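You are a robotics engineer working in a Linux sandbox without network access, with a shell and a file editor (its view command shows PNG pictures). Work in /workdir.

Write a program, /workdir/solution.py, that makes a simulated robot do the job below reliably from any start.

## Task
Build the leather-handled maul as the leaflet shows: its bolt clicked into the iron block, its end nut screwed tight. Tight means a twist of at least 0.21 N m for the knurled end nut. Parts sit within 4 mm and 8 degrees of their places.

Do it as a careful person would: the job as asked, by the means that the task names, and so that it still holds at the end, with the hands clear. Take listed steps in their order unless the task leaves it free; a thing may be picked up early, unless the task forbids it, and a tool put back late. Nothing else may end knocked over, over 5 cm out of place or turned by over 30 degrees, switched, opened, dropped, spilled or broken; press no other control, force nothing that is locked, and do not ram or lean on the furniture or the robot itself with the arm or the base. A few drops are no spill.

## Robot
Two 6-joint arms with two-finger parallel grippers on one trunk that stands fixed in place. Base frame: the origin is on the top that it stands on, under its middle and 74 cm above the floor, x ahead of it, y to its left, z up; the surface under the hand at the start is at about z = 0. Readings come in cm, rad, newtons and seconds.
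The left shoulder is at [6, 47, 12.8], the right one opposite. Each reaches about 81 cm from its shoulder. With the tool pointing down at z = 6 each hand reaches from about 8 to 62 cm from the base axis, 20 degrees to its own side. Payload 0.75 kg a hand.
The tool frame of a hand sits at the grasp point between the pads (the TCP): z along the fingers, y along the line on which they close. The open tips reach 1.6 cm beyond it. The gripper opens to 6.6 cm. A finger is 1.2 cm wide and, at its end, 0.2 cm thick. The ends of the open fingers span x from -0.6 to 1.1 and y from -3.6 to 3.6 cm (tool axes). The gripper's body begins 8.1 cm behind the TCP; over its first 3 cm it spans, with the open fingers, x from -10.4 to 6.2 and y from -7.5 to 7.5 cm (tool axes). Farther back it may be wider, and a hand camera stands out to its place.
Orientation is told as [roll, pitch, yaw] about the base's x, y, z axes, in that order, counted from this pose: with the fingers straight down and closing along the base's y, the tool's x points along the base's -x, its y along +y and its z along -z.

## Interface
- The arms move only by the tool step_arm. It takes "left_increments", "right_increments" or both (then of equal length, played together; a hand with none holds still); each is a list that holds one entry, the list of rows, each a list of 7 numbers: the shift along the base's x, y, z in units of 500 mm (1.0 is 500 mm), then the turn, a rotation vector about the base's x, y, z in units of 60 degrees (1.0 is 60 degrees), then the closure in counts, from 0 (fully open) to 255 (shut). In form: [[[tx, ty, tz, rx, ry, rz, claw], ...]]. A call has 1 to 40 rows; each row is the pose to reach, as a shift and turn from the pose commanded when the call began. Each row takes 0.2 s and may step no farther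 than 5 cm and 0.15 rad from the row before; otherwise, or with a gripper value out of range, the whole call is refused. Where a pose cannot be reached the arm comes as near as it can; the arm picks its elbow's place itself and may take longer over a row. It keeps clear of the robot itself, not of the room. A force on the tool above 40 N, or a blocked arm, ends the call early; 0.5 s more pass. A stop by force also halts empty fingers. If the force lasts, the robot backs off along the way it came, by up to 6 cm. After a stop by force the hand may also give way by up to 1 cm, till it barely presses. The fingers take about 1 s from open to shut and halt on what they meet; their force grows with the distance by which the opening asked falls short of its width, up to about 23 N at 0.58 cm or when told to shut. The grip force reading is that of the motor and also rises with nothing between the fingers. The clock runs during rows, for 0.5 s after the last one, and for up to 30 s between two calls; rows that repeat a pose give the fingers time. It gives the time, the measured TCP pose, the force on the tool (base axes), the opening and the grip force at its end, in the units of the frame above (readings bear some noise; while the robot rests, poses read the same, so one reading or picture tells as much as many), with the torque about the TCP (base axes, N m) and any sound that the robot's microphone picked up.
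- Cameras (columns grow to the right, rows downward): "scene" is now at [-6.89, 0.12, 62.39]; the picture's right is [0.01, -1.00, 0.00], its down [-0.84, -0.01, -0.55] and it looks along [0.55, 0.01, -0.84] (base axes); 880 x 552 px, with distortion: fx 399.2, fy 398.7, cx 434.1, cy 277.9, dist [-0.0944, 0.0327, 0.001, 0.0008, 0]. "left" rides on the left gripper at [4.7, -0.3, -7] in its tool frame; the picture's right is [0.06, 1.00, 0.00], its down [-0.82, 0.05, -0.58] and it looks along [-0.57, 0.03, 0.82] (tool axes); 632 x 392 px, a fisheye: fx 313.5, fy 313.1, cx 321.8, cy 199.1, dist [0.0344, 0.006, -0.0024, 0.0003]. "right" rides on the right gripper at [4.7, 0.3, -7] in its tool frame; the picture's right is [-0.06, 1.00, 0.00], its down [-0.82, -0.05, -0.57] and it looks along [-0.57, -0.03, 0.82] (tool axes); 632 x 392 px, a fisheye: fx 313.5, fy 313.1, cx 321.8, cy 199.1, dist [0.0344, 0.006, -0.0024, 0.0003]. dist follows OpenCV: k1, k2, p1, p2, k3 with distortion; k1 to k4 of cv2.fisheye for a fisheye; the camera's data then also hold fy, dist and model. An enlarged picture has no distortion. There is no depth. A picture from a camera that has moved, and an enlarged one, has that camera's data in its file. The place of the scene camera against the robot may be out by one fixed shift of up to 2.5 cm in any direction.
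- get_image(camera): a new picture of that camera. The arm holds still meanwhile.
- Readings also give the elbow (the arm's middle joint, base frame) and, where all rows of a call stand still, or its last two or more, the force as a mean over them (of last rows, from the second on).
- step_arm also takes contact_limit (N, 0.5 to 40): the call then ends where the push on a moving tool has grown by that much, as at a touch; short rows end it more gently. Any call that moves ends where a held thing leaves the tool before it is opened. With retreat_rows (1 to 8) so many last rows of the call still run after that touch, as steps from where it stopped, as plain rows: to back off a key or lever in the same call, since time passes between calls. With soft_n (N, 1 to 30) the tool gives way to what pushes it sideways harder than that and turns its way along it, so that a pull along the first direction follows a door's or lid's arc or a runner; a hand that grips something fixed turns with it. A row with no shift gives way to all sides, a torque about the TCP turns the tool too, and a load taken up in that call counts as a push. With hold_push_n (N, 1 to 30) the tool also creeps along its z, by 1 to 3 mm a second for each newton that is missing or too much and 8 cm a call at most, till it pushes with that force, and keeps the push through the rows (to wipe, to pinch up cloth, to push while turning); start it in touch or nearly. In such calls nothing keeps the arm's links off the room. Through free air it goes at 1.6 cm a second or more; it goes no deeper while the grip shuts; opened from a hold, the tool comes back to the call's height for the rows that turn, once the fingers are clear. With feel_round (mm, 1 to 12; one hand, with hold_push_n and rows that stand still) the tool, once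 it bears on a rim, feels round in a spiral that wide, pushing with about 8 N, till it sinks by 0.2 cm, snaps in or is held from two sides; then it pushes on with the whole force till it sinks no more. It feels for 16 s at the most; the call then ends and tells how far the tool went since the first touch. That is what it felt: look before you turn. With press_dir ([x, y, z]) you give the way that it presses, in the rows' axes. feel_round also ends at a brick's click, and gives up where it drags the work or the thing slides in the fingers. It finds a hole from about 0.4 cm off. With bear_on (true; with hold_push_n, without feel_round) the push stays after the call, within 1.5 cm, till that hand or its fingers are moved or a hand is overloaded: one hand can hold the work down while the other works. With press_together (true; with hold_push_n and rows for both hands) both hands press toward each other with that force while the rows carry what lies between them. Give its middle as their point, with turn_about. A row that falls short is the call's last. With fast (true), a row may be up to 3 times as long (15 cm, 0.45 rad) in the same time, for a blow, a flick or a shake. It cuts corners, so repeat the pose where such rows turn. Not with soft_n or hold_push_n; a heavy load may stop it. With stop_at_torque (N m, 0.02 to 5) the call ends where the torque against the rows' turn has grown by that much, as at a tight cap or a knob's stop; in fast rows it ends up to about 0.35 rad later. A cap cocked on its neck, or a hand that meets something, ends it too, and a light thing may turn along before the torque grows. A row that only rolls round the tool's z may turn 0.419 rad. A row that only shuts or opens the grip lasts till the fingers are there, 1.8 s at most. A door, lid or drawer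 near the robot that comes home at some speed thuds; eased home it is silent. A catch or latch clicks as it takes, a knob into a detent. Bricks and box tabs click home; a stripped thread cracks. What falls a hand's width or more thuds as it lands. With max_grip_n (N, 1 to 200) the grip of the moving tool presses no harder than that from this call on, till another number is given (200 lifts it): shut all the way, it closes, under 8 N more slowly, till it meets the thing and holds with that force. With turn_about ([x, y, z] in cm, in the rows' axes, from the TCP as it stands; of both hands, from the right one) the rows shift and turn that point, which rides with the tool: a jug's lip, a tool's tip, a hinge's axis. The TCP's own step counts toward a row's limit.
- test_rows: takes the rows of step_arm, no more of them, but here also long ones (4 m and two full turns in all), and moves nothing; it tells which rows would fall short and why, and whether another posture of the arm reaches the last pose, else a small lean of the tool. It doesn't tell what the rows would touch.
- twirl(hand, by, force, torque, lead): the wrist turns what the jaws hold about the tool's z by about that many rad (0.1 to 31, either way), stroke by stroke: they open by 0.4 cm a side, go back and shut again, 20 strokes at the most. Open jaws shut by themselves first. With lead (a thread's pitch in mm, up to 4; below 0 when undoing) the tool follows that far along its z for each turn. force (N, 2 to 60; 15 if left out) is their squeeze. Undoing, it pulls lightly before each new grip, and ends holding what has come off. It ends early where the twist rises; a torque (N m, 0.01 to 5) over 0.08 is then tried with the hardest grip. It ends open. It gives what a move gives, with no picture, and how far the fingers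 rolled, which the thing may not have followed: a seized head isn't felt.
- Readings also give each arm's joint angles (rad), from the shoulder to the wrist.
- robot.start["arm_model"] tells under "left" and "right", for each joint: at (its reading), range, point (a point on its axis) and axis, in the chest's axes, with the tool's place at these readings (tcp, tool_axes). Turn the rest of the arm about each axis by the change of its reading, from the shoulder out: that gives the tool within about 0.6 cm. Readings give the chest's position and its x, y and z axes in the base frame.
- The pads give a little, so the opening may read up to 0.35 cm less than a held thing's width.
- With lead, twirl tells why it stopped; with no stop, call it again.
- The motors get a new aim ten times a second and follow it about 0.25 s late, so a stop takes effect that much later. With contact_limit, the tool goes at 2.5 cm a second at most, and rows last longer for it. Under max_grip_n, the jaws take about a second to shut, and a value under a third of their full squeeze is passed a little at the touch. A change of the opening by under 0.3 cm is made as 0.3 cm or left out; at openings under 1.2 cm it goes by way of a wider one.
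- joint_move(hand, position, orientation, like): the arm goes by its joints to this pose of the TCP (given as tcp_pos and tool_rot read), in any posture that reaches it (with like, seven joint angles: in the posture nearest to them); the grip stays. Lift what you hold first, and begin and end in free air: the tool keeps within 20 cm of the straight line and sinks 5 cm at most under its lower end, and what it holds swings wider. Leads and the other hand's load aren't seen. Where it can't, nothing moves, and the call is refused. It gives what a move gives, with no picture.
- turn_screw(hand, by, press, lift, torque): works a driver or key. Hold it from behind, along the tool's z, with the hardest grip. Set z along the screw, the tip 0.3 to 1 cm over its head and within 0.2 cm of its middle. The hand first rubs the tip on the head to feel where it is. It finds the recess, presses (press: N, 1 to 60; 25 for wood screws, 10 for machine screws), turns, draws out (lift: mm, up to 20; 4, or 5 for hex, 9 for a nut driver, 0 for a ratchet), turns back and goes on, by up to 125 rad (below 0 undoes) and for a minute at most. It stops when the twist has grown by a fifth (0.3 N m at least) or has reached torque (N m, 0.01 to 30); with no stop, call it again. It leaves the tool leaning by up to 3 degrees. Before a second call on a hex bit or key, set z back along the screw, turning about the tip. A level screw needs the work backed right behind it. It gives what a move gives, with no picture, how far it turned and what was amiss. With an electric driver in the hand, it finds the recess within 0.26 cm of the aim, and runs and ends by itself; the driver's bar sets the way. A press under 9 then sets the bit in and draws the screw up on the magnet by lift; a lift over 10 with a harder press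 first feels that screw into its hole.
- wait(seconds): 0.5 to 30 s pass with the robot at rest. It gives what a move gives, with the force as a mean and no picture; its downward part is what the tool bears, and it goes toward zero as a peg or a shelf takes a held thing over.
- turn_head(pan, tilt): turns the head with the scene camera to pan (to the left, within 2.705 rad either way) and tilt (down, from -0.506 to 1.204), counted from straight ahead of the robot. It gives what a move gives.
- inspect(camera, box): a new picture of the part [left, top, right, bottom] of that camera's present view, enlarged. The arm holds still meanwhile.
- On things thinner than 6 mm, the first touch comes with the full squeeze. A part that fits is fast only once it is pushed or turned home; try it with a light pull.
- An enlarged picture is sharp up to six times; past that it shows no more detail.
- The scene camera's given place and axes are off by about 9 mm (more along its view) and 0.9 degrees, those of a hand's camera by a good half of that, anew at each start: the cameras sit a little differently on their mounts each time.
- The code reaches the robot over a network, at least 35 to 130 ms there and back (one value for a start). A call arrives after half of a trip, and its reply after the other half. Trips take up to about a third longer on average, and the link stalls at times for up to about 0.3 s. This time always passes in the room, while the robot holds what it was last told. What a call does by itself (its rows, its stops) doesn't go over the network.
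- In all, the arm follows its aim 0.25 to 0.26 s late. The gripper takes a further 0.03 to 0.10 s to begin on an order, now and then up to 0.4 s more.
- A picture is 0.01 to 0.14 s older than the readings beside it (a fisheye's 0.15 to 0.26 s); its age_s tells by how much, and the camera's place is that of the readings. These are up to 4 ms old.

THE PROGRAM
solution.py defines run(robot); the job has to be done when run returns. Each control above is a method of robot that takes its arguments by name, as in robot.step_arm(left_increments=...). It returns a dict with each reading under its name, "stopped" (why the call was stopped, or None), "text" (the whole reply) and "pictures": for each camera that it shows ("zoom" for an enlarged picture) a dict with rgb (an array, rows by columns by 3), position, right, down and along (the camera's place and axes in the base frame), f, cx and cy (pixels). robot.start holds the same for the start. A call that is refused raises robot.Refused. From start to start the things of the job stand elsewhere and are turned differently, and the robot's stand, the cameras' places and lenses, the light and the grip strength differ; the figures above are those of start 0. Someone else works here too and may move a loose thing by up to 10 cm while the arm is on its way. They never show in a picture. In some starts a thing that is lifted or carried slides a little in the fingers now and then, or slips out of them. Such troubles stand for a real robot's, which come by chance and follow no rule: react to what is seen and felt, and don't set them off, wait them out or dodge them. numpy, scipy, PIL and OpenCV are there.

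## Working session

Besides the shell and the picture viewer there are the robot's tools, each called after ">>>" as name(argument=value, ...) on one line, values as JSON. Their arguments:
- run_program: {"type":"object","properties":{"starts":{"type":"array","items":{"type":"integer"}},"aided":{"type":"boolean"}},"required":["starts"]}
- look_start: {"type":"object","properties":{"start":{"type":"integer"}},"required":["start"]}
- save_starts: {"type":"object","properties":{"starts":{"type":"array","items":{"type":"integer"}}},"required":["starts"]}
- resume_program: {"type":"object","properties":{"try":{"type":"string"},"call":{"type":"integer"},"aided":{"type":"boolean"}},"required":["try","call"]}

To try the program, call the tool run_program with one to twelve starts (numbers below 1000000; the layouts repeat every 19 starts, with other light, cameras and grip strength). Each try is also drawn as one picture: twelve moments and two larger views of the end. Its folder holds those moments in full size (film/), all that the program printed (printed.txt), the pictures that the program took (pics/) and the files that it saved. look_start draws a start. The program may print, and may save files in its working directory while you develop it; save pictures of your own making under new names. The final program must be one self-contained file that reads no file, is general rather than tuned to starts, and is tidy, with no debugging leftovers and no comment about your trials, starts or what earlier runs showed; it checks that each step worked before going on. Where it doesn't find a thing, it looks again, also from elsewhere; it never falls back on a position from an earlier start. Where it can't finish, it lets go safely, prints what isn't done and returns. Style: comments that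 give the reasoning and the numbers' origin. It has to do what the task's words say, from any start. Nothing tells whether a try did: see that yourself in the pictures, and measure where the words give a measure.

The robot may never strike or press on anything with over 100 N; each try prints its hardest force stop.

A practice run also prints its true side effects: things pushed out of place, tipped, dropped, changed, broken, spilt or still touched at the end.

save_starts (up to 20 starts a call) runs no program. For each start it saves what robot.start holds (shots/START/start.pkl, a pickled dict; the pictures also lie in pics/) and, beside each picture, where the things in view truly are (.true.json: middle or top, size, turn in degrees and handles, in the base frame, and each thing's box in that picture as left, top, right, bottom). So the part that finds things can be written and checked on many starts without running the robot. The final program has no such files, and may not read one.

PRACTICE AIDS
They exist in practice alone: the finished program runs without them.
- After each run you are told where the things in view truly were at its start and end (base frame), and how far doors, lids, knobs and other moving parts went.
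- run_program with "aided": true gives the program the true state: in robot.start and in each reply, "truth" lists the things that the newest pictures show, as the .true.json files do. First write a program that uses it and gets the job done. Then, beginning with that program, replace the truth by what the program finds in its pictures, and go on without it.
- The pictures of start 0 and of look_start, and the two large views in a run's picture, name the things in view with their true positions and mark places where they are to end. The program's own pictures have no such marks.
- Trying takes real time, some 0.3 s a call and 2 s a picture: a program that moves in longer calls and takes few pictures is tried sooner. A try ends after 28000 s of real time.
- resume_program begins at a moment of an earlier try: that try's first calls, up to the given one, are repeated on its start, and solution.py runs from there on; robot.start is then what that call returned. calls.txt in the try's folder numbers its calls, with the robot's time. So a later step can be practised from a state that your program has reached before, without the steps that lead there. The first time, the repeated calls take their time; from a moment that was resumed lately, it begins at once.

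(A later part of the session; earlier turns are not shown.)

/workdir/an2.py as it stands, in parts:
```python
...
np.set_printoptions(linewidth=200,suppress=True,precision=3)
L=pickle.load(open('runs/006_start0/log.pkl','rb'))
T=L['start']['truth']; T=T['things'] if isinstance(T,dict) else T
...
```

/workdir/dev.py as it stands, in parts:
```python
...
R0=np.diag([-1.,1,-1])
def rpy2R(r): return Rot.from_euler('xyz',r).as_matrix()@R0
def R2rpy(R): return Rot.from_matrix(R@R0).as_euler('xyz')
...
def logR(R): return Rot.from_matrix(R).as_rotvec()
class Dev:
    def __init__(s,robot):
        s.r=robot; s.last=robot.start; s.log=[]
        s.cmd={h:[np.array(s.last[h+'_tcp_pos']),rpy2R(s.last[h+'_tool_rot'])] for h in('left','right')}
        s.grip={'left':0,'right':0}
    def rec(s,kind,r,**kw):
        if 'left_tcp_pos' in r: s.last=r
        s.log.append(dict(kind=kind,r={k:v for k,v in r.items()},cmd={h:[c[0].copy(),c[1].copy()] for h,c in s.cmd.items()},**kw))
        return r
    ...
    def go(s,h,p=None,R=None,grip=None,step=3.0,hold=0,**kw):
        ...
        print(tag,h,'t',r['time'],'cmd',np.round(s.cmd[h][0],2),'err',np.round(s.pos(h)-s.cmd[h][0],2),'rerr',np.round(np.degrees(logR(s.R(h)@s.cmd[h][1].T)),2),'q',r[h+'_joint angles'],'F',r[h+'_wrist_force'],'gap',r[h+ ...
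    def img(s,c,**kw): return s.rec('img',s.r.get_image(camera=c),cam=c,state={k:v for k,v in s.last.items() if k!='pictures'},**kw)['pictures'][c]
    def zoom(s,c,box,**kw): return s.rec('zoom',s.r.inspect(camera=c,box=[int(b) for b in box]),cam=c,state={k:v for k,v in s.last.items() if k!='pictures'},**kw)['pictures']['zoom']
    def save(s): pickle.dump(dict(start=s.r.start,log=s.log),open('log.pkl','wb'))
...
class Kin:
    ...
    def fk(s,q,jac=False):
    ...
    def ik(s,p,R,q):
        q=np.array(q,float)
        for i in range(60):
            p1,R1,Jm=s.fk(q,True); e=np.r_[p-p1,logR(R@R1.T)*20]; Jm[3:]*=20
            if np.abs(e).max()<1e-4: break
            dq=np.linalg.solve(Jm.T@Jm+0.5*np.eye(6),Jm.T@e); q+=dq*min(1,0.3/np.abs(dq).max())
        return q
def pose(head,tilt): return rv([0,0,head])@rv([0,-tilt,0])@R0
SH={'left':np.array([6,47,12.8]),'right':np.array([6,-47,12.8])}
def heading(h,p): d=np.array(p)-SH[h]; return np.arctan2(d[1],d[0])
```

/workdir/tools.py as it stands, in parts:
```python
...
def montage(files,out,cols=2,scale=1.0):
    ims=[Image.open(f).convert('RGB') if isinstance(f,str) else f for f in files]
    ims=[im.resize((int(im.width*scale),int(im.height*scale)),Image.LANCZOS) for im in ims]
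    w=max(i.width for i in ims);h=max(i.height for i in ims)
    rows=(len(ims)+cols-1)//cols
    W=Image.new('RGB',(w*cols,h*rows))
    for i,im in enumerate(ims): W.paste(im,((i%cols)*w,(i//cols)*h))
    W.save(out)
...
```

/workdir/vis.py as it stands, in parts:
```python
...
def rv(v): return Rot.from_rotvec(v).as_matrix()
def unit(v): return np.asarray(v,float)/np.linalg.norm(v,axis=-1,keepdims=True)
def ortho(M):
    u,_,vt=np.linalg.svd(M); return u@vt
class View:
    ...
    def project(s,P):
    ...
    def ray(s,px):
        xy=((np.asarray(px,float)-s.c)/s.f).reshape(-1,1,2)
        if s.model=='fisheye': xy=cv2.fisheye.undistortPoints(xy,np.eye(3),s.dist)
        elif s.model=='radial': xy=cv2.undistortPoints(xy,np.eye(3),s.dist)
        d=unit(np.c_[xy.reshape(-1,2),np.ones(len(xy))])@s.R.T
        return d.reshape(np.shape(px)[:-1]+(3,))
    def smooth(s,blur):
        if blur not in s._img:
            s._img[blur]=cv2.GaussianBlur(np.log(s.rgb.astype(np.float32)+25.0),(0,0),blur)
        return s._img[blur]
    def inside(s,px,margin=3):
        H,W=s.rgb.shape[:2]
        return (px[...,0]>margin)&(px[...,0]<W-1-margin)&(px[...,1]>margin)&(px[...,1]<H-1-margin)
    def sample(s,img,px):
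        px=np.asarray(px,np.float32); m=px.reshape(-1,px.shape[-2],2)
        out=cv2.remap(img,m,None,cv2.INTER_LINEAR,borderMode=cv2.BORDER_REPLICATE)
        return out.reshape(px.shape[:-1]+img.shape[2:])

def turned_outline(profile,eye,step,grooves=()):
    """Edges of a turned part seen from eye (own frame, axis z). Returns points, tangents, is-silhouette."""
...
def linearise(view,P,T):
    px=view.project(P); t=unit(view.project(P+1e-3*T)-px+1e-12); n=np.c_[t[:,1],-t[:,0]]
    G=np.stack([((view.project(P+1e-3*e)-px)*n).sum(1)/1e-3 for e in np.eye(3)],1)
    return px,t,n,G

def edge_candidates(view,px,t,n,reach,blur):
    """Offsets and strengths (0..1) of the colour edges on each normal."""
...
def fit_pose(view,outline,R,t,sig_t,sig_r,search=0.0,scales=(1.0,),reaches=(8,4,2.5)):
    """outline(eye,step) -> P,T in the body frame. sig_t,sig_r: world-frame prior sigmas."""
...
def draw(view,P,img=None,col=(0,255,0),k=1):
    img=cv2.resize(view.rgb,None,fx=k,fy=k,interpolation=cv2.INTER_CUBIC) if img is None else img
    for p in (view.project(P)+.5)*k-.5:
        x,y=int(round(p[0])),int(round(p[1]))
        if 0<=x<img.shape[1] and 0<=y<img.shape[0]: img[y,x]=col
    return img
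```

View /workdir/tmp/a.png

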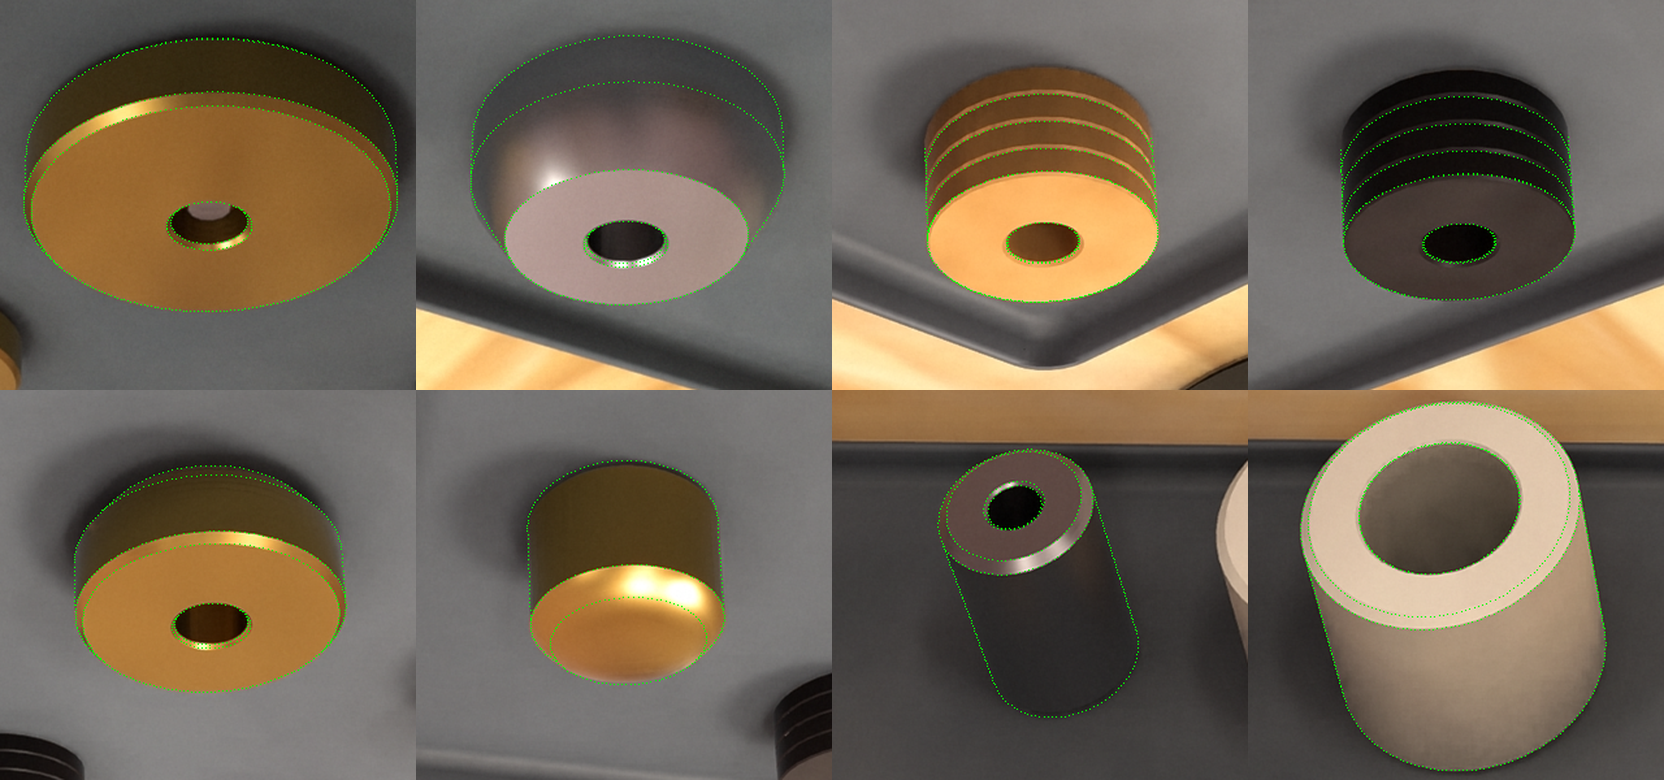

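```bash
cd /workdir; cat > an3.py <<'EOF'
from dev import *; from vis import *; import tools,json
from PIL import Image
from scipy.optimize import least_squares
np.set_printoptions(linewidth=200,suppress=True,precision=3)
def nominal(h):
    Rs=[];ts=[]
    for s in range(19):
        d=pickle.load(open(f'shots/{s}/start.pkl','rb')); v=View(d['pictures'][h]); R=rpy2R(d[h+'_tool_rot'])
        Rs.append(R.T@v.R); ts.append(R.T@(v.t-d[h+'_tcp_pos']))
    return ortho(np.mean(Rs,0)),np.mean(ts,0)
NOM={h:nominal(h) for h in('left','right')}; print(NOM)
items=[]
for s in range(19):
    d=pickle.load(open(f'shots/{s}/start.pkl','rb'))
    for h in NOM: items.append((View(d['pictures'][h]),6.6,(s,h)))
L=pickle.load(open('runs/006_start0/log.pkl','rb'))
for e in L['log']:
    if e.get('tag')=='finger' and e['state']['left_finger_gap']>1: items.append((View(e['r']['pictures']['left']),e['state']['left_finger_gap'],(0,'left')))
# params: y0,toe,x1,a1,x2,a2,thick,beta,ztip
par=np.array([0.0,0.08,-0.05,0.40,0.75,0.21,0.2,0.36,1.6]); par0=par.copy(); psig=np.array([.1,.02,.3,.05,.3,.05,.05,.05,.3])
def outline(par,gap):
    y0,toe,x1,a1,x2,a2,th,be,zt=par; P=[];T=[]
    for sg in(1,-1):
        y=gap/2+y0
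        for a,b,n in(((x1,y,zt),(x1-a1*4.5,y+toe*4.5,zt-4.5),40),((x1,y,zt),(x2,y,zt),12),((x2,y+th,zt),(x2+a2*4,y+th+be*4,zt-4),36)):
            a=np.array(a)*[1,sg,1]; b=np.array(b)*[1,sg,1]; u=(np.arange(n)+1)/(n+1)
            P.append(a+np.outer(u,b-a)); T.append(np.tile(unit(b-a),(n,1)))
    return np.vstack(P),np.vstack(T)
poses={}
for v,g,key in items:
    v.R,v.t=NOM[key[1]]
    if key not in poses: poses[key]=(np.eye(3),np.zeros(3))
for it in range(8):
    H=np.diag(1/psig**2); b=(par0-par)/psig**2; sups=[]
    blocks={}
    for v,g,key in items:
        if g>6.5 and (key not in blocks):
            R,t,sup,C=fit_pose(v,lambda e,s:outline(par,g),np.eye(3),np.zeros(3),0.3,0.006,search=0.7,scales=(.94,.97,1,1.03,1.06),reaches=(10,6,4,2.5)); poses[key]=(R,t); sups.append(sup)
        R,t=poses[key]
        P,T=outline(par,g); px,tt,n,G=linearise(v,P@R.T+t,T@R.T)
        reach=[10,8,6,4,3,2.5,2.5,2.5][it]
        off,e=edge_candidates(v,px,tt,n,reach,1.0); w=e*np.exp(-.5*(off/(reach/2.5))**2); tot=w.sum(1); m=(w*off).sum(1)/(tot+1e-9); W=tot/(tot+.25)*v.inside(px)
        Jp=np.array([((outline(par+1e-5*np.eye(9)[k],g)[0]-P)@R.T*G).sum(1)/1e-5 for k in range(9)]).T
        Jc=np.c_[G,np.cross(P@R.T,G)]; A=np.c_[Jp,Jc]
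        B=blocks.setdefault(key,[np.zeros((15,15)),np.zeros(15)]); B[0]+=(A.T*W)@A/2; B[1]+=(A.T*W)@m/2
    for key,(A,bb) in blocks.items():
        R,t=poses[key]; I=np.diag(1/np.array([.3]*3+[.006]*3)**2)
        Acc=A[9:,9:]+I; bc=bb[9:]+I@np.r_[-t,-logR(R)]
        H+=A[:9,:9]-A[:9,9:]@np.linalg.solve(Acc,A[9:,:9]); b+=bb[:9]-A[:9,9:]@np.linalg.solve(Acc,bc)
    par=par+np.linalg.solve(H,b); print(par,np.mean(sups),np.min(sups))
print(np.sqrt(np.diag(np.linalg.inv(H))))
X=np.array([np.r_[-R.T@t+ (R.T-np.eye(3))@NOM[k[1]][1],np.degrees(logR(R))] for k,(R,t) in poses.items()]); print(X.mean(0),X.std(0),X[:2])
pickle.dump((NOM,poses,par),open('tmp/mount.pkl','wb'))
ims=[]
for v,g,key in (items[0],items[9],items[-3],items[-2]):
    R,t=poses[key]; ims.append(Image.fromarray(draw(v,outline(par,g)[0]@R.T+t)))
tools.montage(ims,'tmp/a.png',2,1)
EOF
python3 an3.py
```

```text
{'left': (array([[ 0.06 , -0.817, -0.574],
       [ 0.998,  0.048,  0.035],
       [-0.   , -0.575,  0.818]]), array([ 4.733, -0.27 , -7.056])), 'right': (array([[-0.06 , -0.817, -0.574],
       [ 0.998, -0.049, -0.034],
       [-0.001, -0.575,  0.818]]), array([ 4.73 ,  0.287, -6.957]))}
[ 0.013  0.093 -0.079  0.369  0.853  0.215  0.22   0.401  1.622] 0.7194373025907251 0.3272905591308093
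[ 0.009  0.097 -0.1    0.36   0.87   0.212  0.204  0.413  1.6  ] 0.8929265783319225 0.43151782063483834
[ 0.004  0.099 -0.093  0.36   0.885  0.207  0.198  0.419  1.578] 0.9257737687170761 0.4565803107545628
[ 0.002  0.1   -0.089  0.362  0.886  0.205  0.205  0.421  1.576] 0.9335964453478912 0.4567947731298456
[ 0.002  0.1   -0.088  0.362  0.887  0.205  0.205  0.421  1.575] 0.9355081647835363 0.4524490101595385
[ 0.002  0.1   -0.088  0.362  0.887  0.204  0.205  0.422  1.575] 0.9353715890817554 0.45373846997798994
[ 0.002  0.1   -0.088  0.362  0.887  0.204  0.205  0.421  1.574] 0.9355284660234604 0.45354171037529345
[ 0.002  0.1   -0.088  0.362  0.887  0.204  0.205  0.422  1.574] 0.9356202223069598 0.4550200391923996
[0.008 0.004 0.049 0.007 0.049 0.004 0.036 0.015 0.052]
[-0.003  0.01   0.001 -0.01   0.001  0.05 ] [0.405 0.281 0.477 0.189 0.194 0.28 ] [[-0.373 -0.186  0.343  0.369  0.224 -0.029]
 [ 0.153  0.026 -0.179 -0.059  0.078 -0.27 ]]
```

View /workdir/tmp/a.png

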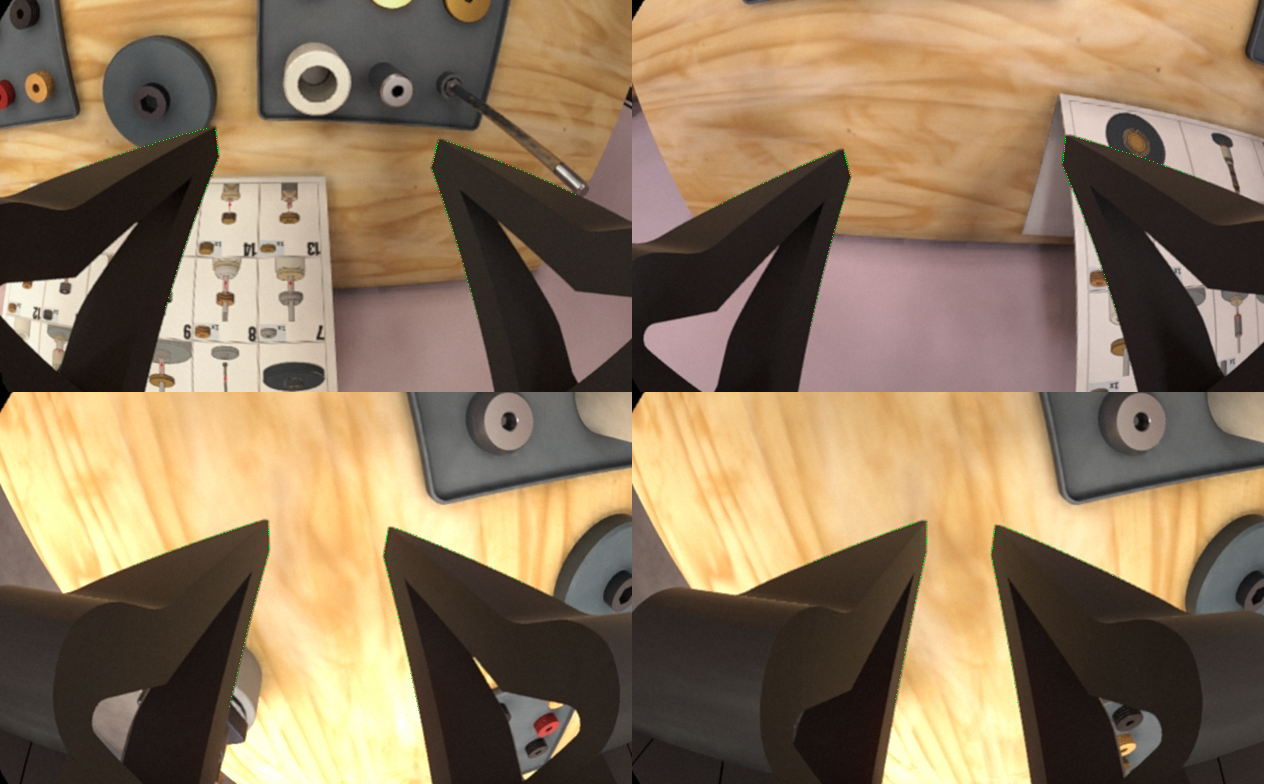

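```bash
cd /workdir
cat > shapes.py <<'EOF'
import numpy as np
def with_hole(side,hole=0.53,hc=0.06):
    h=side[-1][1]; return [(hole,hc+.01),(hole,hc),(hole+hc,0)]+side+[(hole+hc,h),(hole,h-hc),(hole,h-hc-.01)]
def tube(r,h,c,hole=0.53): return with_hole([(r-c,0),(r,c),(r,h-c),(r-c,h)],hole)
PROF={'plate':tube(2.6,.9,.1),'ring':tube(1.7,1.6,.04),'core':tube(1.55,5.4,.2),'nylon':tube(2.8,5.6,.2,1.6),
'ferrule':with_hole([(2.2,0),(2.2,.6),(1.7,1.5)]),'pommel':with_hole([(1.7,0),(2,.4),(2,1.2),(1.9,1.3)]),
'nut':[(0,0),(1.45,0),(1.45,1.6),(1.15,1.9),(0,1.9)],'iron':[(0,0),(6.2,0),(6.2,1.7),(5.9,2),(0,2)],'boss':[(0,2),(1.8,2),(1.8,3.5),(0,3.5)]}
EOF
cat > an4.py <<'EOF'
from dev import *; from vis import *; from shapes import *; import tools,json
from PIL import Image
from scipy.optimize import least_squares
np.set_printoptions(linewidth=200,suppress=True,precision=2)
L=pickle.load(open('runs/006_start0/log.pkl','rb')); NOM,poses,_=pickle.load(open('tmp/mount.pkl','rb'))
T=L['start']['truth']; T=T['things'] if isinstance(T,dict) else T
things=[(n,np.array([*t['centre'][:2],t['foot_top_z'][0]])) for t in T for n in PROF if n in t['name']]
things+=[('boss',p) for n,p in things if n=='iron']
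data={'left':[],'right':[]}
for e in L['log']:
    if e.get('tag')!='cal': continue
    h=e['cam']; v=View(e['r']['pictures'][h]); st=e['state']
    Rt=rpy2R(st[h+'_tool_rot']); pt=np.array(st[h+'_tcp_pos'])
    Rf,tf=poses[(0,h)]; Rc=Rf.T@NOM[h][0]; tc=Rf.T@(NOM[h][1]-tf)
    v.R=Rt@Rc; v.t=pt+Rt@tc
    def out(eye,step):
        O=[]
        for n,p in things:
            c=pt+eye*0; D=np.linalg.norm(eye+pt-p)
            if D>30: continue
            P,Tt,S=turned_outline(PROF[n],eye+pt-p,3*D/313); ok=((P+p-pt-Rt@tc)@Rt)@[ -1,0,0]/((P+p-pt-Rt@tc)@Rt)[:,2]<0.42
            O.append((P[ok]+p-pt,Tt[ok]))
        return np.vstack([o[0] for o in O]),np.vstack([o[1] for o in O])
    w0=np.radians([-3,.5,0] if h=='left' else [-.4,1.3,0]); t0=np.array([0,.7,.6] if h=='left' else [0,0,-.5])
    best=max((fit_pose(v,out,rv(w0+[0,0,z]),pt+t0,1.0,0.1,search=0.3,reaches=(12,8,5,3,2,2)) for z in(-.06,-.03,0,.03,.06)),key=lambda r:r[2])
    R,t,sup,C=best
    # true tool pose in world
    Rtrue=R.T@Rt; ptrue=R.T@(pt-t)+pt
    q=np.array(st[h+'_joint angles'])[J]
    print(h,'sup %.2f'%sup,q,'dp',ptrue-pt,'dr',np.degrees(logR(R.T)),'tool',np.degrees(Rt.T@logR(R.T)))
    data[h].append((q,pt,Rt,ptrue,Rtrue,sup))
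for h in data:
    k=Kin(L['start'],h); A=[];b=[]
    for q,pt,Rt,ptrue,Rtrue,sup in data[h]:
        if sup<.45: continue
        Jm=k.fk(q,True)[2]; W=np.diag([1,1,1,20,20,20.])
        A.append(W@Jm); b.append(W@np.r_[ptrue-pt,logR(Rtrue@Rt.T)])
    A=np.vstack(A); b=np.concatenate(b); x=np.linalg.lstsq(A,b,rcond=None)[0]
    print(h,'offsets deg',np.degrees(x)); r=(b-A@x).reshape(-1,6); r[:,3:]*=57.3/20; print(r.std(0))
pickle.dump(data,open('tmp/caldata.pkl','wb'))
EOF
python3 an4.py
```

```text
left sup 0.72 [ 0.69 -0.8   2.94  0.18  0.2  -0.2 ] dp [ 0.02 -0.3  -0.42] dr [ 3.18  0.15 -2.38] tool [0.09 2.25 3.28]
left sup 0.74 [ 0.69 -0.64  2.49  0.04  0.95 -0.04] dp [0.46 0.14 0.13] dr [ 4.99  0.4  -1.06] tool [-2.95  3.6   2.13]
left sup 0.74 [ 0.87 -0.49  2.79  0.35  0.08 -0.38] dp [-0.27 -0.42 -0.41] dr [ 3.   -0.49 -3.24] tool [0.65 2.07 3.88]
left sup 0.73 [ 0.88 -0.42  2.33  0.02  0.91 -0.02] dp [ 0.52  0.24 -0.19] dr [ 3.91 -0.79 -1.52] tool [-2.42  2.58  2.38]
left sup 0.70 [ 1.02 -0.26  2.6   0.25  0.04 -0.25] dp [-0.33 -0.5  -0.43] dr [ 2.9  -0.2  -2.96] tool [0.83 2.39 3.28]
left sup 0.16 [ 1.19 -0.15  2.08 -0.25  0.98  0.79] dp [-0.39 -0.37 -1.28] dr [ 3.39 -5.89  0.99] tool [-5.87 -3.45  0.92]
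left sup 0.64 [ 0.99  0.27  1.92  0.05  0.2  -0.05] dp [-0.15 -0.28 -0.79] dr [ 2.85 -0.71 -2.21] tool [-0.07  2.02  3.07]
left sup 0.70 [ 0.89  0.46  1.23  0.21  1.2  -0.65] dp [-0.06  0.08 -0.56] dr [ 3.94 -1.01  1.84] tool [-1.88  3.8  -1.39]
right sup 0.79 [ 0.81 -0.17  2.49  0.15  0.04 -0.14] dp [0.04 0.18 0.38] dr [ 0.12 -1.49 -0.19] tool [ 0.83 -1.12 -0.57]
right sup 0.84 [ 0.66 -0.05  1.96  0.25  0.99 -0.76] dp [-0.03  0.55  0.24] dr [ 0.84 -0.98  1.14] tool [ 0.31 -1.05 -1.33]
right sup 0.79 [ 0.97 -0.33  2.66  0.33  0.05 -0.33] dp [0.08 0.1  0.3 ] dr [ 0.91 -1.6   0.33] tool [ 0.34 -1.64 -0.82]
right sup 0.34 [ 1.17 -0.23  2.14 -0.26  0.99  0.81] dp [-0.23  0.75  1.84] dr [0.15 1.68 1.57] tool [-1.36  1.42 -1.2 ]
right sup 0.78 [ 0.52 -0.49  2.76  0.07  0.1  -0.07] dp [-0.01  0.03  0.42] dr [ 0.02 -1.76  0.22] tool [ 0.45 -1.53 -0.76]
right sup 0.84 [ 0.29 -0.34  2.24  0.27  1.01 -0.83] dp [0.01 0.34 0.32] dr [ 0.52 -1.83  0.88] tool [ 0.91 -1.4  -1.27]
right sup 0.78 [ 0.67 -0.33  2.65  0.38  0.06 -0.38] dp [ 0.05 -0.05  0.35] dr [ 0.1  -1.97 -0.02] tool [ 0.83 -1.59 -0.81]
right sup 0.80 [ 0.87 -0.21  2.13 -0.25  0.98  0.81] dp [-0.39  0.56  0.06] dr [ 0.76 -0.55  1.47] tool [-1.09 -0.68 -1.17]
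right sup 0.78 [ 0.86 -0.59  2.82  0.04  0.15 -0.03] dp [-0.1   0.22  0.46] dr [ 0.64 -1.48  0.45] tool [ 0.17 -1.45 -0.82]
right sup 0.84 [ 0.62 -0.41  2.3   0.27  1.03 -0.84] dp [-0.23  0.49  0.24] dr [ 1.28 -1.73  0.9 ] tool [ 1.03 -1.61 -1.33]
right sup 0.73 [ 0.64 -0.93  2.94  0.09  0.37 -0.1 ] dp [-0.13  0.18  0.56] dr [ 0.21 -1.32  0.33] tool [ 0.23 -1.16 -0.7 ]
right sup 0.76 [ 0.97 -0.61  2.44 -0.28  1.09  0.92] dp [-0.32  0.52  0.18] dr [1.   0.51 1.62] tool [-1.54  0.35 -1.18]
right sup 0.74 [ 0.36 -0.87  2.92  0.07  0.33 -0.08] dp [-0.09  0.06  0.52] dr [-0.12 -1.59  0.37] tool [ 0.23 -1.42 -0.77]
right sup 0.73 [ 0.08 -0.57  2.4   0.28  1.1  -0.89] dp [-0.14  0.22  0.42] dr [ 0.04 -2.63  0.54] tool [ 1.69 -1.72 -1.19]
right sup 0.66 [ 0.96  0.21  2.    0.04  0.18 -0.04] dp [-0.14  0.17  0.15] dr [ 1.21 -1.3   0.38] tool [-0.   -1.74 -0.54]
right sup 0.70 [ 1.07  0.38  1.36 -0.21  1.15  0.68] dp [-0.31  0.44 -0.02] dr [0.96 0.5  1.61] tool [-1.55  0.02 -1.17]
left offsets deg [ 0.84  1.47 -1.48 -3.75  2.16  1.27]
[0.12 0.19 0.19 0.39 0.41 0.93]
right offsets deg [ 0.19 -0.53  0.38  0.93 -1.22 -1.51]
[0.1  0.09 0.19 0.24 0.37 0.21]
```

```bash
cd /workdir; python3 - <<'EOF'
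from dev import *; from vis import *
np.set_printoptions(linewidth=200,suppress=True,precision=3)
L=pickle.load(open('runs/006_start0/log.pkl','rb'))
E=[e for e in L['log'] if e.get('tag') in('cal','close')][:2]
for e in E:
    p=list(e['r']['pictures'].values())[0]; print({k:(v if k!='rgb' else v.shape) for k,v in p.items()})
e=[e for e in L['log'] if e.get('tag')=='side'][1]; v=View(e['r']['pictures']['zoom']); st=e['state']; R=rpy2R(st['left_tool_rot']); p=np.array(st['left_tcp_pos'])
def bp(px,y):
    d=R.T@v.ray(np.array(px,float)-[880,0]); o=R.T@(v.t-p); y=y*np.sign(o[1]); return (o+d*(y-o[1])/d[1])[[0,2]]
t0=bp((1561,309),3.3); t1=bp((1562,283),3.3); a=np.arctan2(*(t0-t1)[::-1]); print(t0,t1)
off=np.array([0.89,1.575])-t0
for n,px,y in(('housing front top',(1308,30),2),('housing top',(1230,0),2),('housing low front',(1275,108),2),('housing back',(1185,80),2),('block',(1320,190),1),('cube front',(1338,408),.8),('cube bottom',(1305,428),.8),('cube back',(1282,392),.8),('bulge low',(1372,362),5),('bulge up',(1385,208),5),('rail front low',(1312,335),7.5),('rail back low',(1226,330),7.5),('rail low',(1268,350),2),('rail up',(1232,215),7.5),('wrist low',(1110,305),2),('wrist up',(1115,235),2),('link up',(1040,192),2)):
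    print(n,bp(px,y)+off)
EOF
cat shots/2/pics/000_scene.true.json | python3 -c "import json,sys; print([t for t in json.load(sys.stdin)['things'] if 'leaf' in t['name']])"
```

```text
{'position': array([16.21, 37.82,  9.29]), 'right': array([ 0.631,  0.774, -0.054]), 'down': array([ 0.161, -0.062,  0.985]), 'along': array([ 0.759, -0.63 , -0.163]), 'f': 313.5, 'cx': 321.8, 'cy': 199.1, 'fy': 313.1, 'dist': array([ 0.034,  0.006, -0.002,  0.   ]), 'model': 'fisheye', 'age_s': 0.258, 'rgb': (392, 632, 3)}
{'position': array([16.21, 37.82,  9.28]), 'right': array([ 0.631,  0.774, -0.054]), 'down': array([ 0.161, -0.062,  0.985]), 'along': array([ 0.759, -0.63 , -0.164]), 'f': 749.2, 'cx': 295.1, 'cy': 661.8, 'age_s': 0.261, 'rgb': (632, 632, 3)}
[1.405 3.265] [0.425 3.31 ]
housing front top [-10.157  -8.267]
housing top [-11.373 -11.373]
housing low front [-7.038 -9.555]
housing back [ -8.166 -13.124]
block [-3.878 -7.93 ]
cube front [ 4.91  -7.198]
cube bottom [ 5.702 -8.521]
cube back [ 4.262 -9.455]
bulge low [ 2.704 -5.365]
bulge up [-2.82  -4.907]
rail front low [ 1.588 -7.073]
rail back low [ 1.413 -9.92 ]
rail low [ 2.487 -9.761]
rail up [-2.403 -9.757]
wrist low [  0.711 -15.952]
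wrist up [ -2.03  -15.798]
link up [ -3.734 -18.772]
[{'name': 'leaflet', 'centre': [56.9, -1.9, 13.3], 'size': [42.0, 19.3, 26.5], 'yaw': -93.0, 'tilt': 0, 'foot_top_z': [0.0, 26.5], 'box': [407, 113, 618, 289]}]
```

```bash
cd /workdir
cat > exp.py <<'EOF'
def hand_points(gap):
    pts=[]
    for s in(0,1.2,2.5,4,5.5):
        for x in(-.09-.362*s,.89+.204*s):
            for y in(gap/2+.1*s,gap/2+.2+.42*s):
                pts+=[(x,y,1.575-s,0),(x,-y,1.575-s,0)]
    pts+=[(x,y,z,0.3) for x in(-2.5,2.5) for y in np.linspace(-7.5,7.5,7) for z in(-7,-10)]
    pts+=[(4.95,0,-8.3,1.35),(-9.2,0,-10.6,3.3),(-4.5,0,-10,2),(0,0,-13,3.2),(0,0,-17,3.2),(0,0,-20,3.8)]
    return np.array(pts)
def run(robot):
    d=Dev(robot); rng=np.random.default_rng(1)
    T=robot.start['truth']; T=T['things'] if isinstance(T,dict) else T
    obs=np.array([[*t['centre'][:2],t['size'][1]/2,t['foot_top_z'][1]] for t in T if 'tray' not in t['name'] and 'leaf' not in t['name']]+[[0,0,5,70],[6,47,8,15],[6,-47,8,15]])
    blk=[np.array(t['centre']) for t in T if 'iron' in t['name']][0]
    HP=hand_points(6.6)
    for h,sg in(('left',1),('right',-1)):
        d.go(h,d.cmd[h][0]*[1,1,0]+[0,0,27],R0); d.go(h,[24,26*sg,30],R0)
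    for h,sg in(('left',1),('right',-1)):
        k=Kin(robot.start,h)
        def par2pose(u):
            az,r,z,dh,tl=u; return SH[h]*[1,1,0]+[r*np.cos(az),r*np.sin(az),z],pose(az+dh,tl)
        def clear(p,R):
            P=HP[:,:3]@R.T+p
            dd=np.hypot(np.maximum(np.hypot(P[:,None,0]-obs[:,0],P[:,None,1]-obs[:,1])-obs[:,2],0),np.maximum(P[:,None,2]-obs[:,3],0)).min(1)
            return min((dd-HP[:,3]).min(),(P[:,2]-HP[:,3]).min()-1,(blk[0]+8+.3*P[:,2]-P[:,0]-HP[:,3]).min())
        azb=heading(h,blk); rb=np.linalg.norm((blk-SH[h])[:2])
        u=np.array([azb,rb-12,27,0,.8]); p,R=par2pose(u)
        q=k.ik(p,R,[1,0,1.6,0,.8,0])
        r=robot.joint_move(hand=h,position=[float(x) for x in p],orientation=[float(x) for x in R2rpy(R)],like=[float(x) for x in np.insert(q,2,0)]); d.cmd[h]=[p,R]; d.rec('go',r,hand=h)
        n=0
        while n<30:
            z=rng.choice([rng.uniform(6,14),rng.uniform(14,26)])
            v=np.array([azb+sg*rng.uniform(-.15,.5),rb-rng.uniform(3,26),z,rng.uniform(-.9,.9),rng.uniform(.3,.95)])
            p,R=par2pose(v)
            # things in view
            C=(np.c_[obs[:-3,:2],obs[:-3,3]*0+1]-p)@R-[4.7,0,-7]; ok=(C[:,2]>3)&(-C[:,0]/C[:,2]>0.08)&(-C[:,0]/C[:,2]<.42)&(abs(C[:,1]/C[:,2])<.8)&(C[:,2]<40)
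            if ok.sum()<4 and not (ok[0] and C[0,2]<28): continue
            path=[];qq=q; good=True
            for t in np.linspace(0,1,25)[1:]:
                p,R=par2pose(u+(v-u)*t); q2=k.ik(p,R,qq)
                if clear(p,R)<2.5 or abs(q2-qq).max()>.2 or q2[4]<.25 or q2[2]<.5 or q2[2]>2.85 or abs(q2[3])>2.2: good=False;break
                path.append((p,R)); qq=q2
            if not good: continue
            p0,Rc=d.cmd[h]
            rows=[[float(x) for x in(*((p-p0)/50),*(logR(R@Rc.T)/np.radians(60)),0)] for p,R in path+[path[-1]]*4]
            r=robot.step_arm(**{h+'_increments':[rows]}); d.cmd[h]=list(path[-1]); d.rec('go',r,hand=h,qprev=q,qcmd=qq)
            if r['stopped']: print(r['stopped'])
            d.img(h,tag='cal'); u=v;q=qq;n+=1
        p,R=d.cmd[h]; d.go(h,[p[0],p[1],29]); d.go(h,[26,26*sg,32],pose(-sg*.8,.5))
    d.save()
EOF
cat dev.py vis.py exp.py > solution.py
```

```text
(no output)
```

>>> run_program(starts=[0,7], aided=true)

```text
start 0: the program ran to its end; ended at 403 s after 130 calls; force stops 0; side effects: none; picture: runs/007_start0/film.png
truly, at the start (base frame, cm): iron block middle [37.7, -1.3, 1.8], turned 153.0 degrees; nylon maul head middle [35.6, 14.7, 3.2], turned -91.0 degrees; brass end plate middle [26.5, 29.3, 0.9], turned -91.0 degrees; brass end plate middle [26.4, 21.3, 0.9], turned -91.0 degrees; silver ferrule middle [26.3, 13.8, 1.2], turned -91.0 degrees; steel core weight middle [35.9, 21.7, 3.1], turned -91.0 degrees; tan leather grip ring middle [34.8, -16.5, 1.2], turned -90.0 degrees; black leather grip ring middle [26.3, -16.5, 1.2], turned -90.0 degrees; black leather grip ring middle [34.8, -30.5, 1.2], turned -90.0 degrees; red leather grip ring middle [34.8, -23.5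, 1.2], turned -90.0 degrees; tan leather grip ring middle [26.3, -23.5, 1.2], turned -90.0 degrees; brass pommel middle [26.3, -31.0, 1.1], turned -90.0 degrees; long hex bolt middle [36.0, 29.2, 10.6], turned -91.0 degrees; knurled end nut middle [30.8, -37.0, 1.4], turned -90.0 degrees; head parts tray middle [30.9, 21.8, 0.9], turned -91.0 degrees; grip parts tray middle [30.3, -26.5, 0.7], turned -90.0 degrees
truly, at the end (base frame, cm): iron block middle [37.7, -1.3, 1.8], turned 153.0 degrees; nylon maul head middle [35.6, 14.7, 3.2], turned -91.0 degrees; brass end plate middle [26.5, 29.3, 0.9], turned -91.0 degrees; brass end plate middle [26.4, 21.3, 0.9], turned -91.0 degrees; silver ferrule middle [26.3, 13.8, 1.2], turned -91.0 degrees; steel core weight middle [35.9, 21.7, 3.1], turned -91.0 degrees; tan leather grip ring middle [34.8, -16.5, 1.2], turned -90.0 degrees; black leather grip ring middle [26.3, -16.5, 1.2], turned -90.0 degrees; black leather grip ring middle [34.8, -30.5, 1.2], turned -90.0 degrees; red leather grip ring middle [34.8, -23.5, 1.2], turned -90.0 degrees; tan leather grip ring middle [26.3, -23.5, 1.2], turned -90.0 degrees; brass pommel middle [26.3, -31.0, 1.1], turned -90.0 degrees; long hex bolt middle [36.0, 29.2, 10.6], turned -91.0 degrees; knurled end nut middle [30.8, -37.0, 1.4], turned -90.0 degrees; head parts tray middle [30.9, 21.8, 0.9], turned -91.0 degrees; grip parts tray middle [30.3, -26.5, 0.7], turned -90.0 degrees

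start 7: the program ran to its end; ended at 391 s after 130 calls; force stops 0; side effects: none; picture: runs/007_start7/film.png
truly, at the start (base frame, cm): iron block middle [28.5, -6.5, 1.8], turned 156.0 degrees; nylon maul head middle [30.1, 11.0, 3.2], turned -90.0 degrees; brass end plate middle [20.8, 25.5, 0.9], turned -90.0 degrees; brass end plate middle [20.8, 17.5, 0.9], turned -90.0 degrees; silver ferrule middle [20.8, 10.0, 1.2], turned -90.0 degrees; steel core weight middle [30.3, 18.0, 3.1], turned -90.0 degrees; tan leather grip ring middle [30.0, -21.6, 1.2], turned -91.0 degrees; black leather grip ring middle [21.5, -21.4, 1.2], turned -91.0 degrees; black leather grip ring middle [29.7, -35.6, 1.2], turned -91.0 degrees; red leather grip ring middle [29.8, -28.6, 1.2], turned -91.0 degrees; tan leather grip ring middle [21.4, -28.4, 1.2], turned -91.0 degrees; brass pommel middle [21.2, -35.9, 1.1], turned -91.0 degrees; long hex bolt middle [30.3, 25.5, 10.6], turned -90.0 degrees; knurled end nut middle [25.6, -42.0, 1.4], turned -91.0 degrees; head parts tray middle [25.3, 18.0, 0.9], turned -90.0 degrees; leaflet middle [52.2, -6.2, 13.3], turned -88.0 degrees
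truly, at the end (base frame, cm): iron block middle [28.5, -6.5, 1.8], turned 156.0 degrees; nylon maul head middle [30.1, 11.0, 3.2], turned -90.0 degrees; brass end plate middle [20.8, 25.5, 0.9], turned -90.0 degrees; brass end plate middle [20.8, 17.5, 0.9], turned -90.0 degrees; silver ferrule middle [20.8, 10.0, 1.2], turned -90.0 degrees; steel core weight middle [30.3, 18.0, 3.1], turned -90.0 degrees; tan leather grip ring middle [30.0, -21.6, 1.2], turned -91.0 degrees; black leather grip ring middle [21.5, -21.4, 1.2], turned -91.0 degrees; black leather grip ring middle [29.7, -35.6, 1.2], turned -91.0 degrees; red leather grip ring middle [29.8, -28.6, 1.2], turned -91.0 degrees; tan leather grip ring middle [21.4, -28.4, 1.2], turned -91.0 degrees; brass pommel middle [21.2, -35.9, 1.1], turned -91.0 degrees; long hex bolt middle [30.3, 25.5, 10.6], turned -90.0 degrees; knurled end nut middle [25.6, -42.0, 1.4], turned -91.0 degrees; grip parts tray middle [25.3, -31.5, 0.7], turned -91.0 degrees; head parts tray middle [25.3, 18.0, 0.9], turned -90.0 degrees
```

```bash
cd /workdir; ls -d runs/*; cat runs/007*/printed.txt runs/008*/printed.txt
```

```text
runs/002_start1
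runs/003_start0
runs/004_start0
runs/005_start0
runs/006_start0
runs/007_start0
runs/007_start7cat: 'runs/008*/printed.txt': No such file or directory
```

```bash
cd /workdir; cat > an5.py <<'EOF'
from dev import *; from vis import *; from shapes import *; import sys
np.set_printoptions(linewidth=200,suppress=True,precision=2)
NOM,poses,_=pickle.load(open('tmp/mount.pkl','rb'))
out_all={}
for s in(0,7):
  L=pickle.load(open(f'runs/007_start{s}/log.pkl','rb'))
  T=L['start']['truth']; T=T['things'] if isinstance(T,dict) else T
  things=[(n,np.array([*t['centre'][:2],t['foot_top_z'][0]])) for t in T for n in PROF if n in t['name']]
  things+=[('boss',p) for n,p in things if n=='iron']
  for i,e in enumerate(L['log']):
    if e.get('tag')!='cal': continue
    h=e['cam']; v=View(e['r']['pictures'][h]); st=e['state']
    Rt=v.R@NOM[h][0].T; pt=np.array(st[h+'_tcp_pos'])
    Rf,tf=poses[(s,h)]; Rc=Rf.T@NOM[h][0]; tc=Rf.T@(NOM[h][1]-tf)
    v.R=Rt@Rc; v.t=pt+Rt@tc
    def out(eye,step):
        O=[]
        for n,p in things:
            D=np.linalg.norm(eye+pt-p)
            if D>42: continue
            P,Tt,S=turned_outline(PROF[n],eye+pt-p,3*D/313); X=(P+p-pt-Rt@tc)@Rt; ok=(-X[:,0]<0.44*X[:,2])&(X[:,2]>0)
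            O.append((P[ok]+p-pt,Tt[ok]))
        return np.vstack([o[0] for o in O]),np.vstack([o[1] for o in O])
    P,Tt=out(v.t-pt,0); ok=v.inside(v.project(P+pt)); P,Tt=P[ok][::3],Tt[ok][::3]
    if len(P)<40: continue
    px,tt,n,G=linearise(v,P+pt,Tt); img=v.smooth(2.5)
    gx=cv2.Sobel(img,cv2.CV_32F,1,0,scale=.8); gy=cv2.Sobel(img,cv2.CV_32F,0,1,scale=.8); S=np.dstack([(gx*gx).sum(2),(gx*gy).sum(2),(gy*gy).sum(2)])
    a=np.radians(np.arange(-7,7.1,1.0)); W=np.stack(np.meshgrid(a,a,a),-1).reshape(-1,3); Rs=Rot.from_rotvec(W).as_matrix()
    t0=np.array([0,0,.4 if (s,h)==(0,'left') else 0])
    q=v.sample(S,v.project(np.einsum('kij,nj->kni',Rs,P)+pt+t0)); en=q[...,0]*n[:,0]**2+2*q[...,1]*n[:,0]*n[:,1]+q[...,2]*n[:,1]**2; et=q[...,0]+q[...,2]-en
    sc=(en/(en+6*et+.0144)).mean(1)
    best=max((fit_pose(v,out,Rs[k],pt+t0,1.0,0.1,reaches=(12,8,5,3,2,2)) for k in np.argsort(-sc)[:8]),key=lambda r:r[2])
    R,t,sup,C=best
    out_all.setdefault((s,h),[]).append(dict(q=np.array(st[h+'_joint angles'])[J],pt=pt,Rt=Rt,p=R.T@(pt-t)+pt,R=R.T@Rt,sup=sup,C=C,qprev=L['log'][i-1]['qprev'],qcmd=L['log'][i-1]['qcmd']))
  out_all[s]={'arm_model':L['start']['arm_model']}
pickle.dump(out_all,open('tmp/cal2.pkl','wb'))
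EOF
time python3 an5.py; cat > an6.py <<'EOF'
from dev import *
np.set_printoptions(linewidth=200,suppress=True,precision=2)
D=pickle.load(open('tmp/cal2.pkl','rb'))
def grav(k,q):
    p,R,Jm=k.fk(q,True); ax=Jm[3:].T
    com=p+R@[-1.5,0,-11.5]; Jc=Jm[:3]+np.cross(ax,com-p).T
    return -Jc[2]
for key in[(0,'left'),(0,'right'),(7,'left'),(7,'right')]:
    k=Kin(D[key[0]],key[1]); E=[e for e in D[key] if e['sup']>.55]; print(key,len(E),len(D[key]))
    W=np.diag([1,1,1,20,20,20.])
    def fit(feat,name):
        A=[];b=[]
        for e in E:
            Jm=k.fk(e['q'],True)[2]; A.append(W@Jm@feat(e)); b.append(W@np.r_[e['p']-e['pt'],logR(e['R']@e['Rt'].T)])
        A=np.vstack(A); b=np.concatenate(b); w=np.ones(len(b))
        for i in range(5):
            x=np.linalg.lstsq(A*w[:,None],b*w,rcond=None)[0]; r=(b-A@x).reshape(-1,6); w=np.repeat(1/np.sqrt(1+(r**2).sum(1)/.1),6)
        r[:,3:]*=57.3/20; print('  ',name,'res',np.median(abs(r),0)*1.48,'\n       ',np.degrees(x).reshape(-1,6).round(2).tolist()); return r
    fit(lambda e:np.eye(6),'off')
    fit(lambda e:np.c_[np.eye(6),np.diag(grav(k,e['q'])/10)],'off+g')
    fit(lambda e:np.c_[np.eye(6),np.diag(np.sign(e['qcmd']-e['qprev']))],'off+dir')
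    fit(lambda e:np.c_[np.eye(6),np.diag(e['q'])],'off+scale')
    fit(lambda e:np.c_[np.eye(6),np.diag(grav(k,e['q'])/10),np.diag(np.tanh(grav(k,e['q'])/.3)*[0,0,0,1,0,1])],'off+g+sg')
EOF
python3 an6.py
```

```text
(0, 'left') 28 30
   off res [0.13 0.15 0.07 0.46 0.26 0.39] 
        [[0.5, 1.45, -1.63, -3.01, 2.45, 0.12]]
   off+g res [0.14 0.14 0.05 0.43 0.28 0.35] 
        [[0.51, 2.19, -1.87, -3.05, 2.55, 0.16], [0.0, -0.17, 0.06, 0.1, -0.15, 102.05]]
   off+dir res [0.14 0.16 0.06 0.44 0.2  0.37] 
        [[0.51, 1.45, -1.63, -3.04, 2.44, 0.15], [-0.01, -0.03, 0.02, 0.04, 0.01, 0.02]]
   off+scale res [0.12 0.09 0.06 0.43 0.19 0.37] 
        [[1.38, 1.51, -1.77, -3.03, 2.24, 0.13], [-0.91, -0.35, 0.03, -0.45, 0.25, -0.43]]
   off+g+sg res [0.14 0.14 0.05 0.4  0.31 0.32] 
        [[0.52, 2.19, -1.87, -3.06, 2.56, 0.17], [-0.0, -0.17, 0.05, 0.03, -0.13, -21173.89], [-0.0, 0.0, 0.0, 0.04, 0.0, 640.68]]
(0, 'right') 30 30
   off res [0.17 0.14 0.17 0.5  0.35 0.63] 
        [[0.2, -0.23, 0.42, 0.96, -1.33, -1.77]]
   off+g res [0.17 0.15 0.1  0.5  0.24 0.64] 
        [[0.21, -1.07, 0.48, 0.95, -1.37, -1.75], [0.0, 0.2, 0.01, -0.15, -0.25, -55.14]]
   off+dir res [0.16 0.15 0.13 0.51 0.35 0.68] 
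        [[0.2, -0.26, 0.45, 0.96, -1.35, -1.77], [0.03, 0.07, -0.02, 0.0, -0.02, -0.02]]
   off+scale res [0.16 0.13 0.08 0.46 0.35 0.66] 
        [[-0.01, -0.35, 0.77, 0.94, -1.31, -1.74], [0.24, 0.53, -0.14, 0.12, -0.09, 0.02]]
   off+g+sg res [0.17 0.16 0.1  0.49 0.27 0.59] 
        [[0.21, -1.08, 0.41, 0.95, -1.37, -1.75], [-0.0, 0.2, 0.04, 0.06, -0.28, 15660.54], [0.0, 0.0, 0.0, -0.08, 0.0, -472.72]]
(7, 'left') 30 30
   off res [0.11 0.07 0.1  0.52 0.3  0.37] 
        [[-0.21, -0.48, 0.86, 1.38, -1.34, 1.81]]
   off+g res [0.12 0.07 0.1  0.48 0.36 0.37] 
        [[-0.21, -0.64, 1.69, 1.39, -1.37, 1.79], [-0.0, 0.04, -0.29, 0.12, 0.42, 42.23]]
   off+dir res [0.12 0.07 0.1  0.54 0.3  0.35] 
        [[-0.21, -0.47, 0.84, 1.39, -1.32, 1.8], [-0.0, 0.01, 0.0, -0.06, -0.0, -0.06]]
   off+scale res [0.13 0.07 0.09 0.52 0.39 0.35] 
        [[-0.41, -0.48, 0.51, 1.37, -1.27, 1.82], [0.17, 0.26, 0.12, -0.21, 0.09, -0.17]]
   off+g+sg res [0.12 0.07 0.09 0.51 0.35 0.32] 
        [[-0.22, -0.65, 1.88, 1.38, -1.36, 1.79], [0.0, 0.05, -0.35, -0.56, 0.49, -34150.18], [0.0, 0.0, 0.0, 0.29, 0.0, 1028.61]]
(7, 'right') 28 30
   off res [0.19 0.08 0.11 0.5  0.87 0.53] 
        [[-1.83, -0.56, 0.28, 4.75, 0.56, 1.37]]
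   off+g res [0.21 0.08 0.06 0.41 0.72 0.43] 
        [[-1.89, -1.29, 0.6, 4.89, 0.4, 1.19], [0.0, 0.22, -0.1, -0.15, 0.48, -48.37]]
   off+dir res [0.19 0.08 0.09 0.41 0.74 0.5 ] 
        [[-1.89, -0.6, 0.3, 4.87, 0.52, 1.2], [0.02, 0.14, -0.01, -0.01, -0.05, 0.01]]
   off+scale res [0.19 0.07 0.08 0.46 0.77 0.53] 
        [[-1.97, -0.5, 0.32, 4.78, 0.74, 1.38], [0.12, 0.62, -0.0, -0.02, -0.26, -0.08]]
   off+g+sg res [0.21 0.06 0.06 0.43 0.57 0.47] 
        [[-1.9, -1.27, 0.67, 4.87, 0.4, 1.16], [0.0, 0.22, -0.13, -0.62, 0.54, 2054.12], [-0.0, 0.0, 0.0, 0.21, 0.0, -62.43]]
real	0m48.104s
user	0m46.651s
sys	0m1.872s
```

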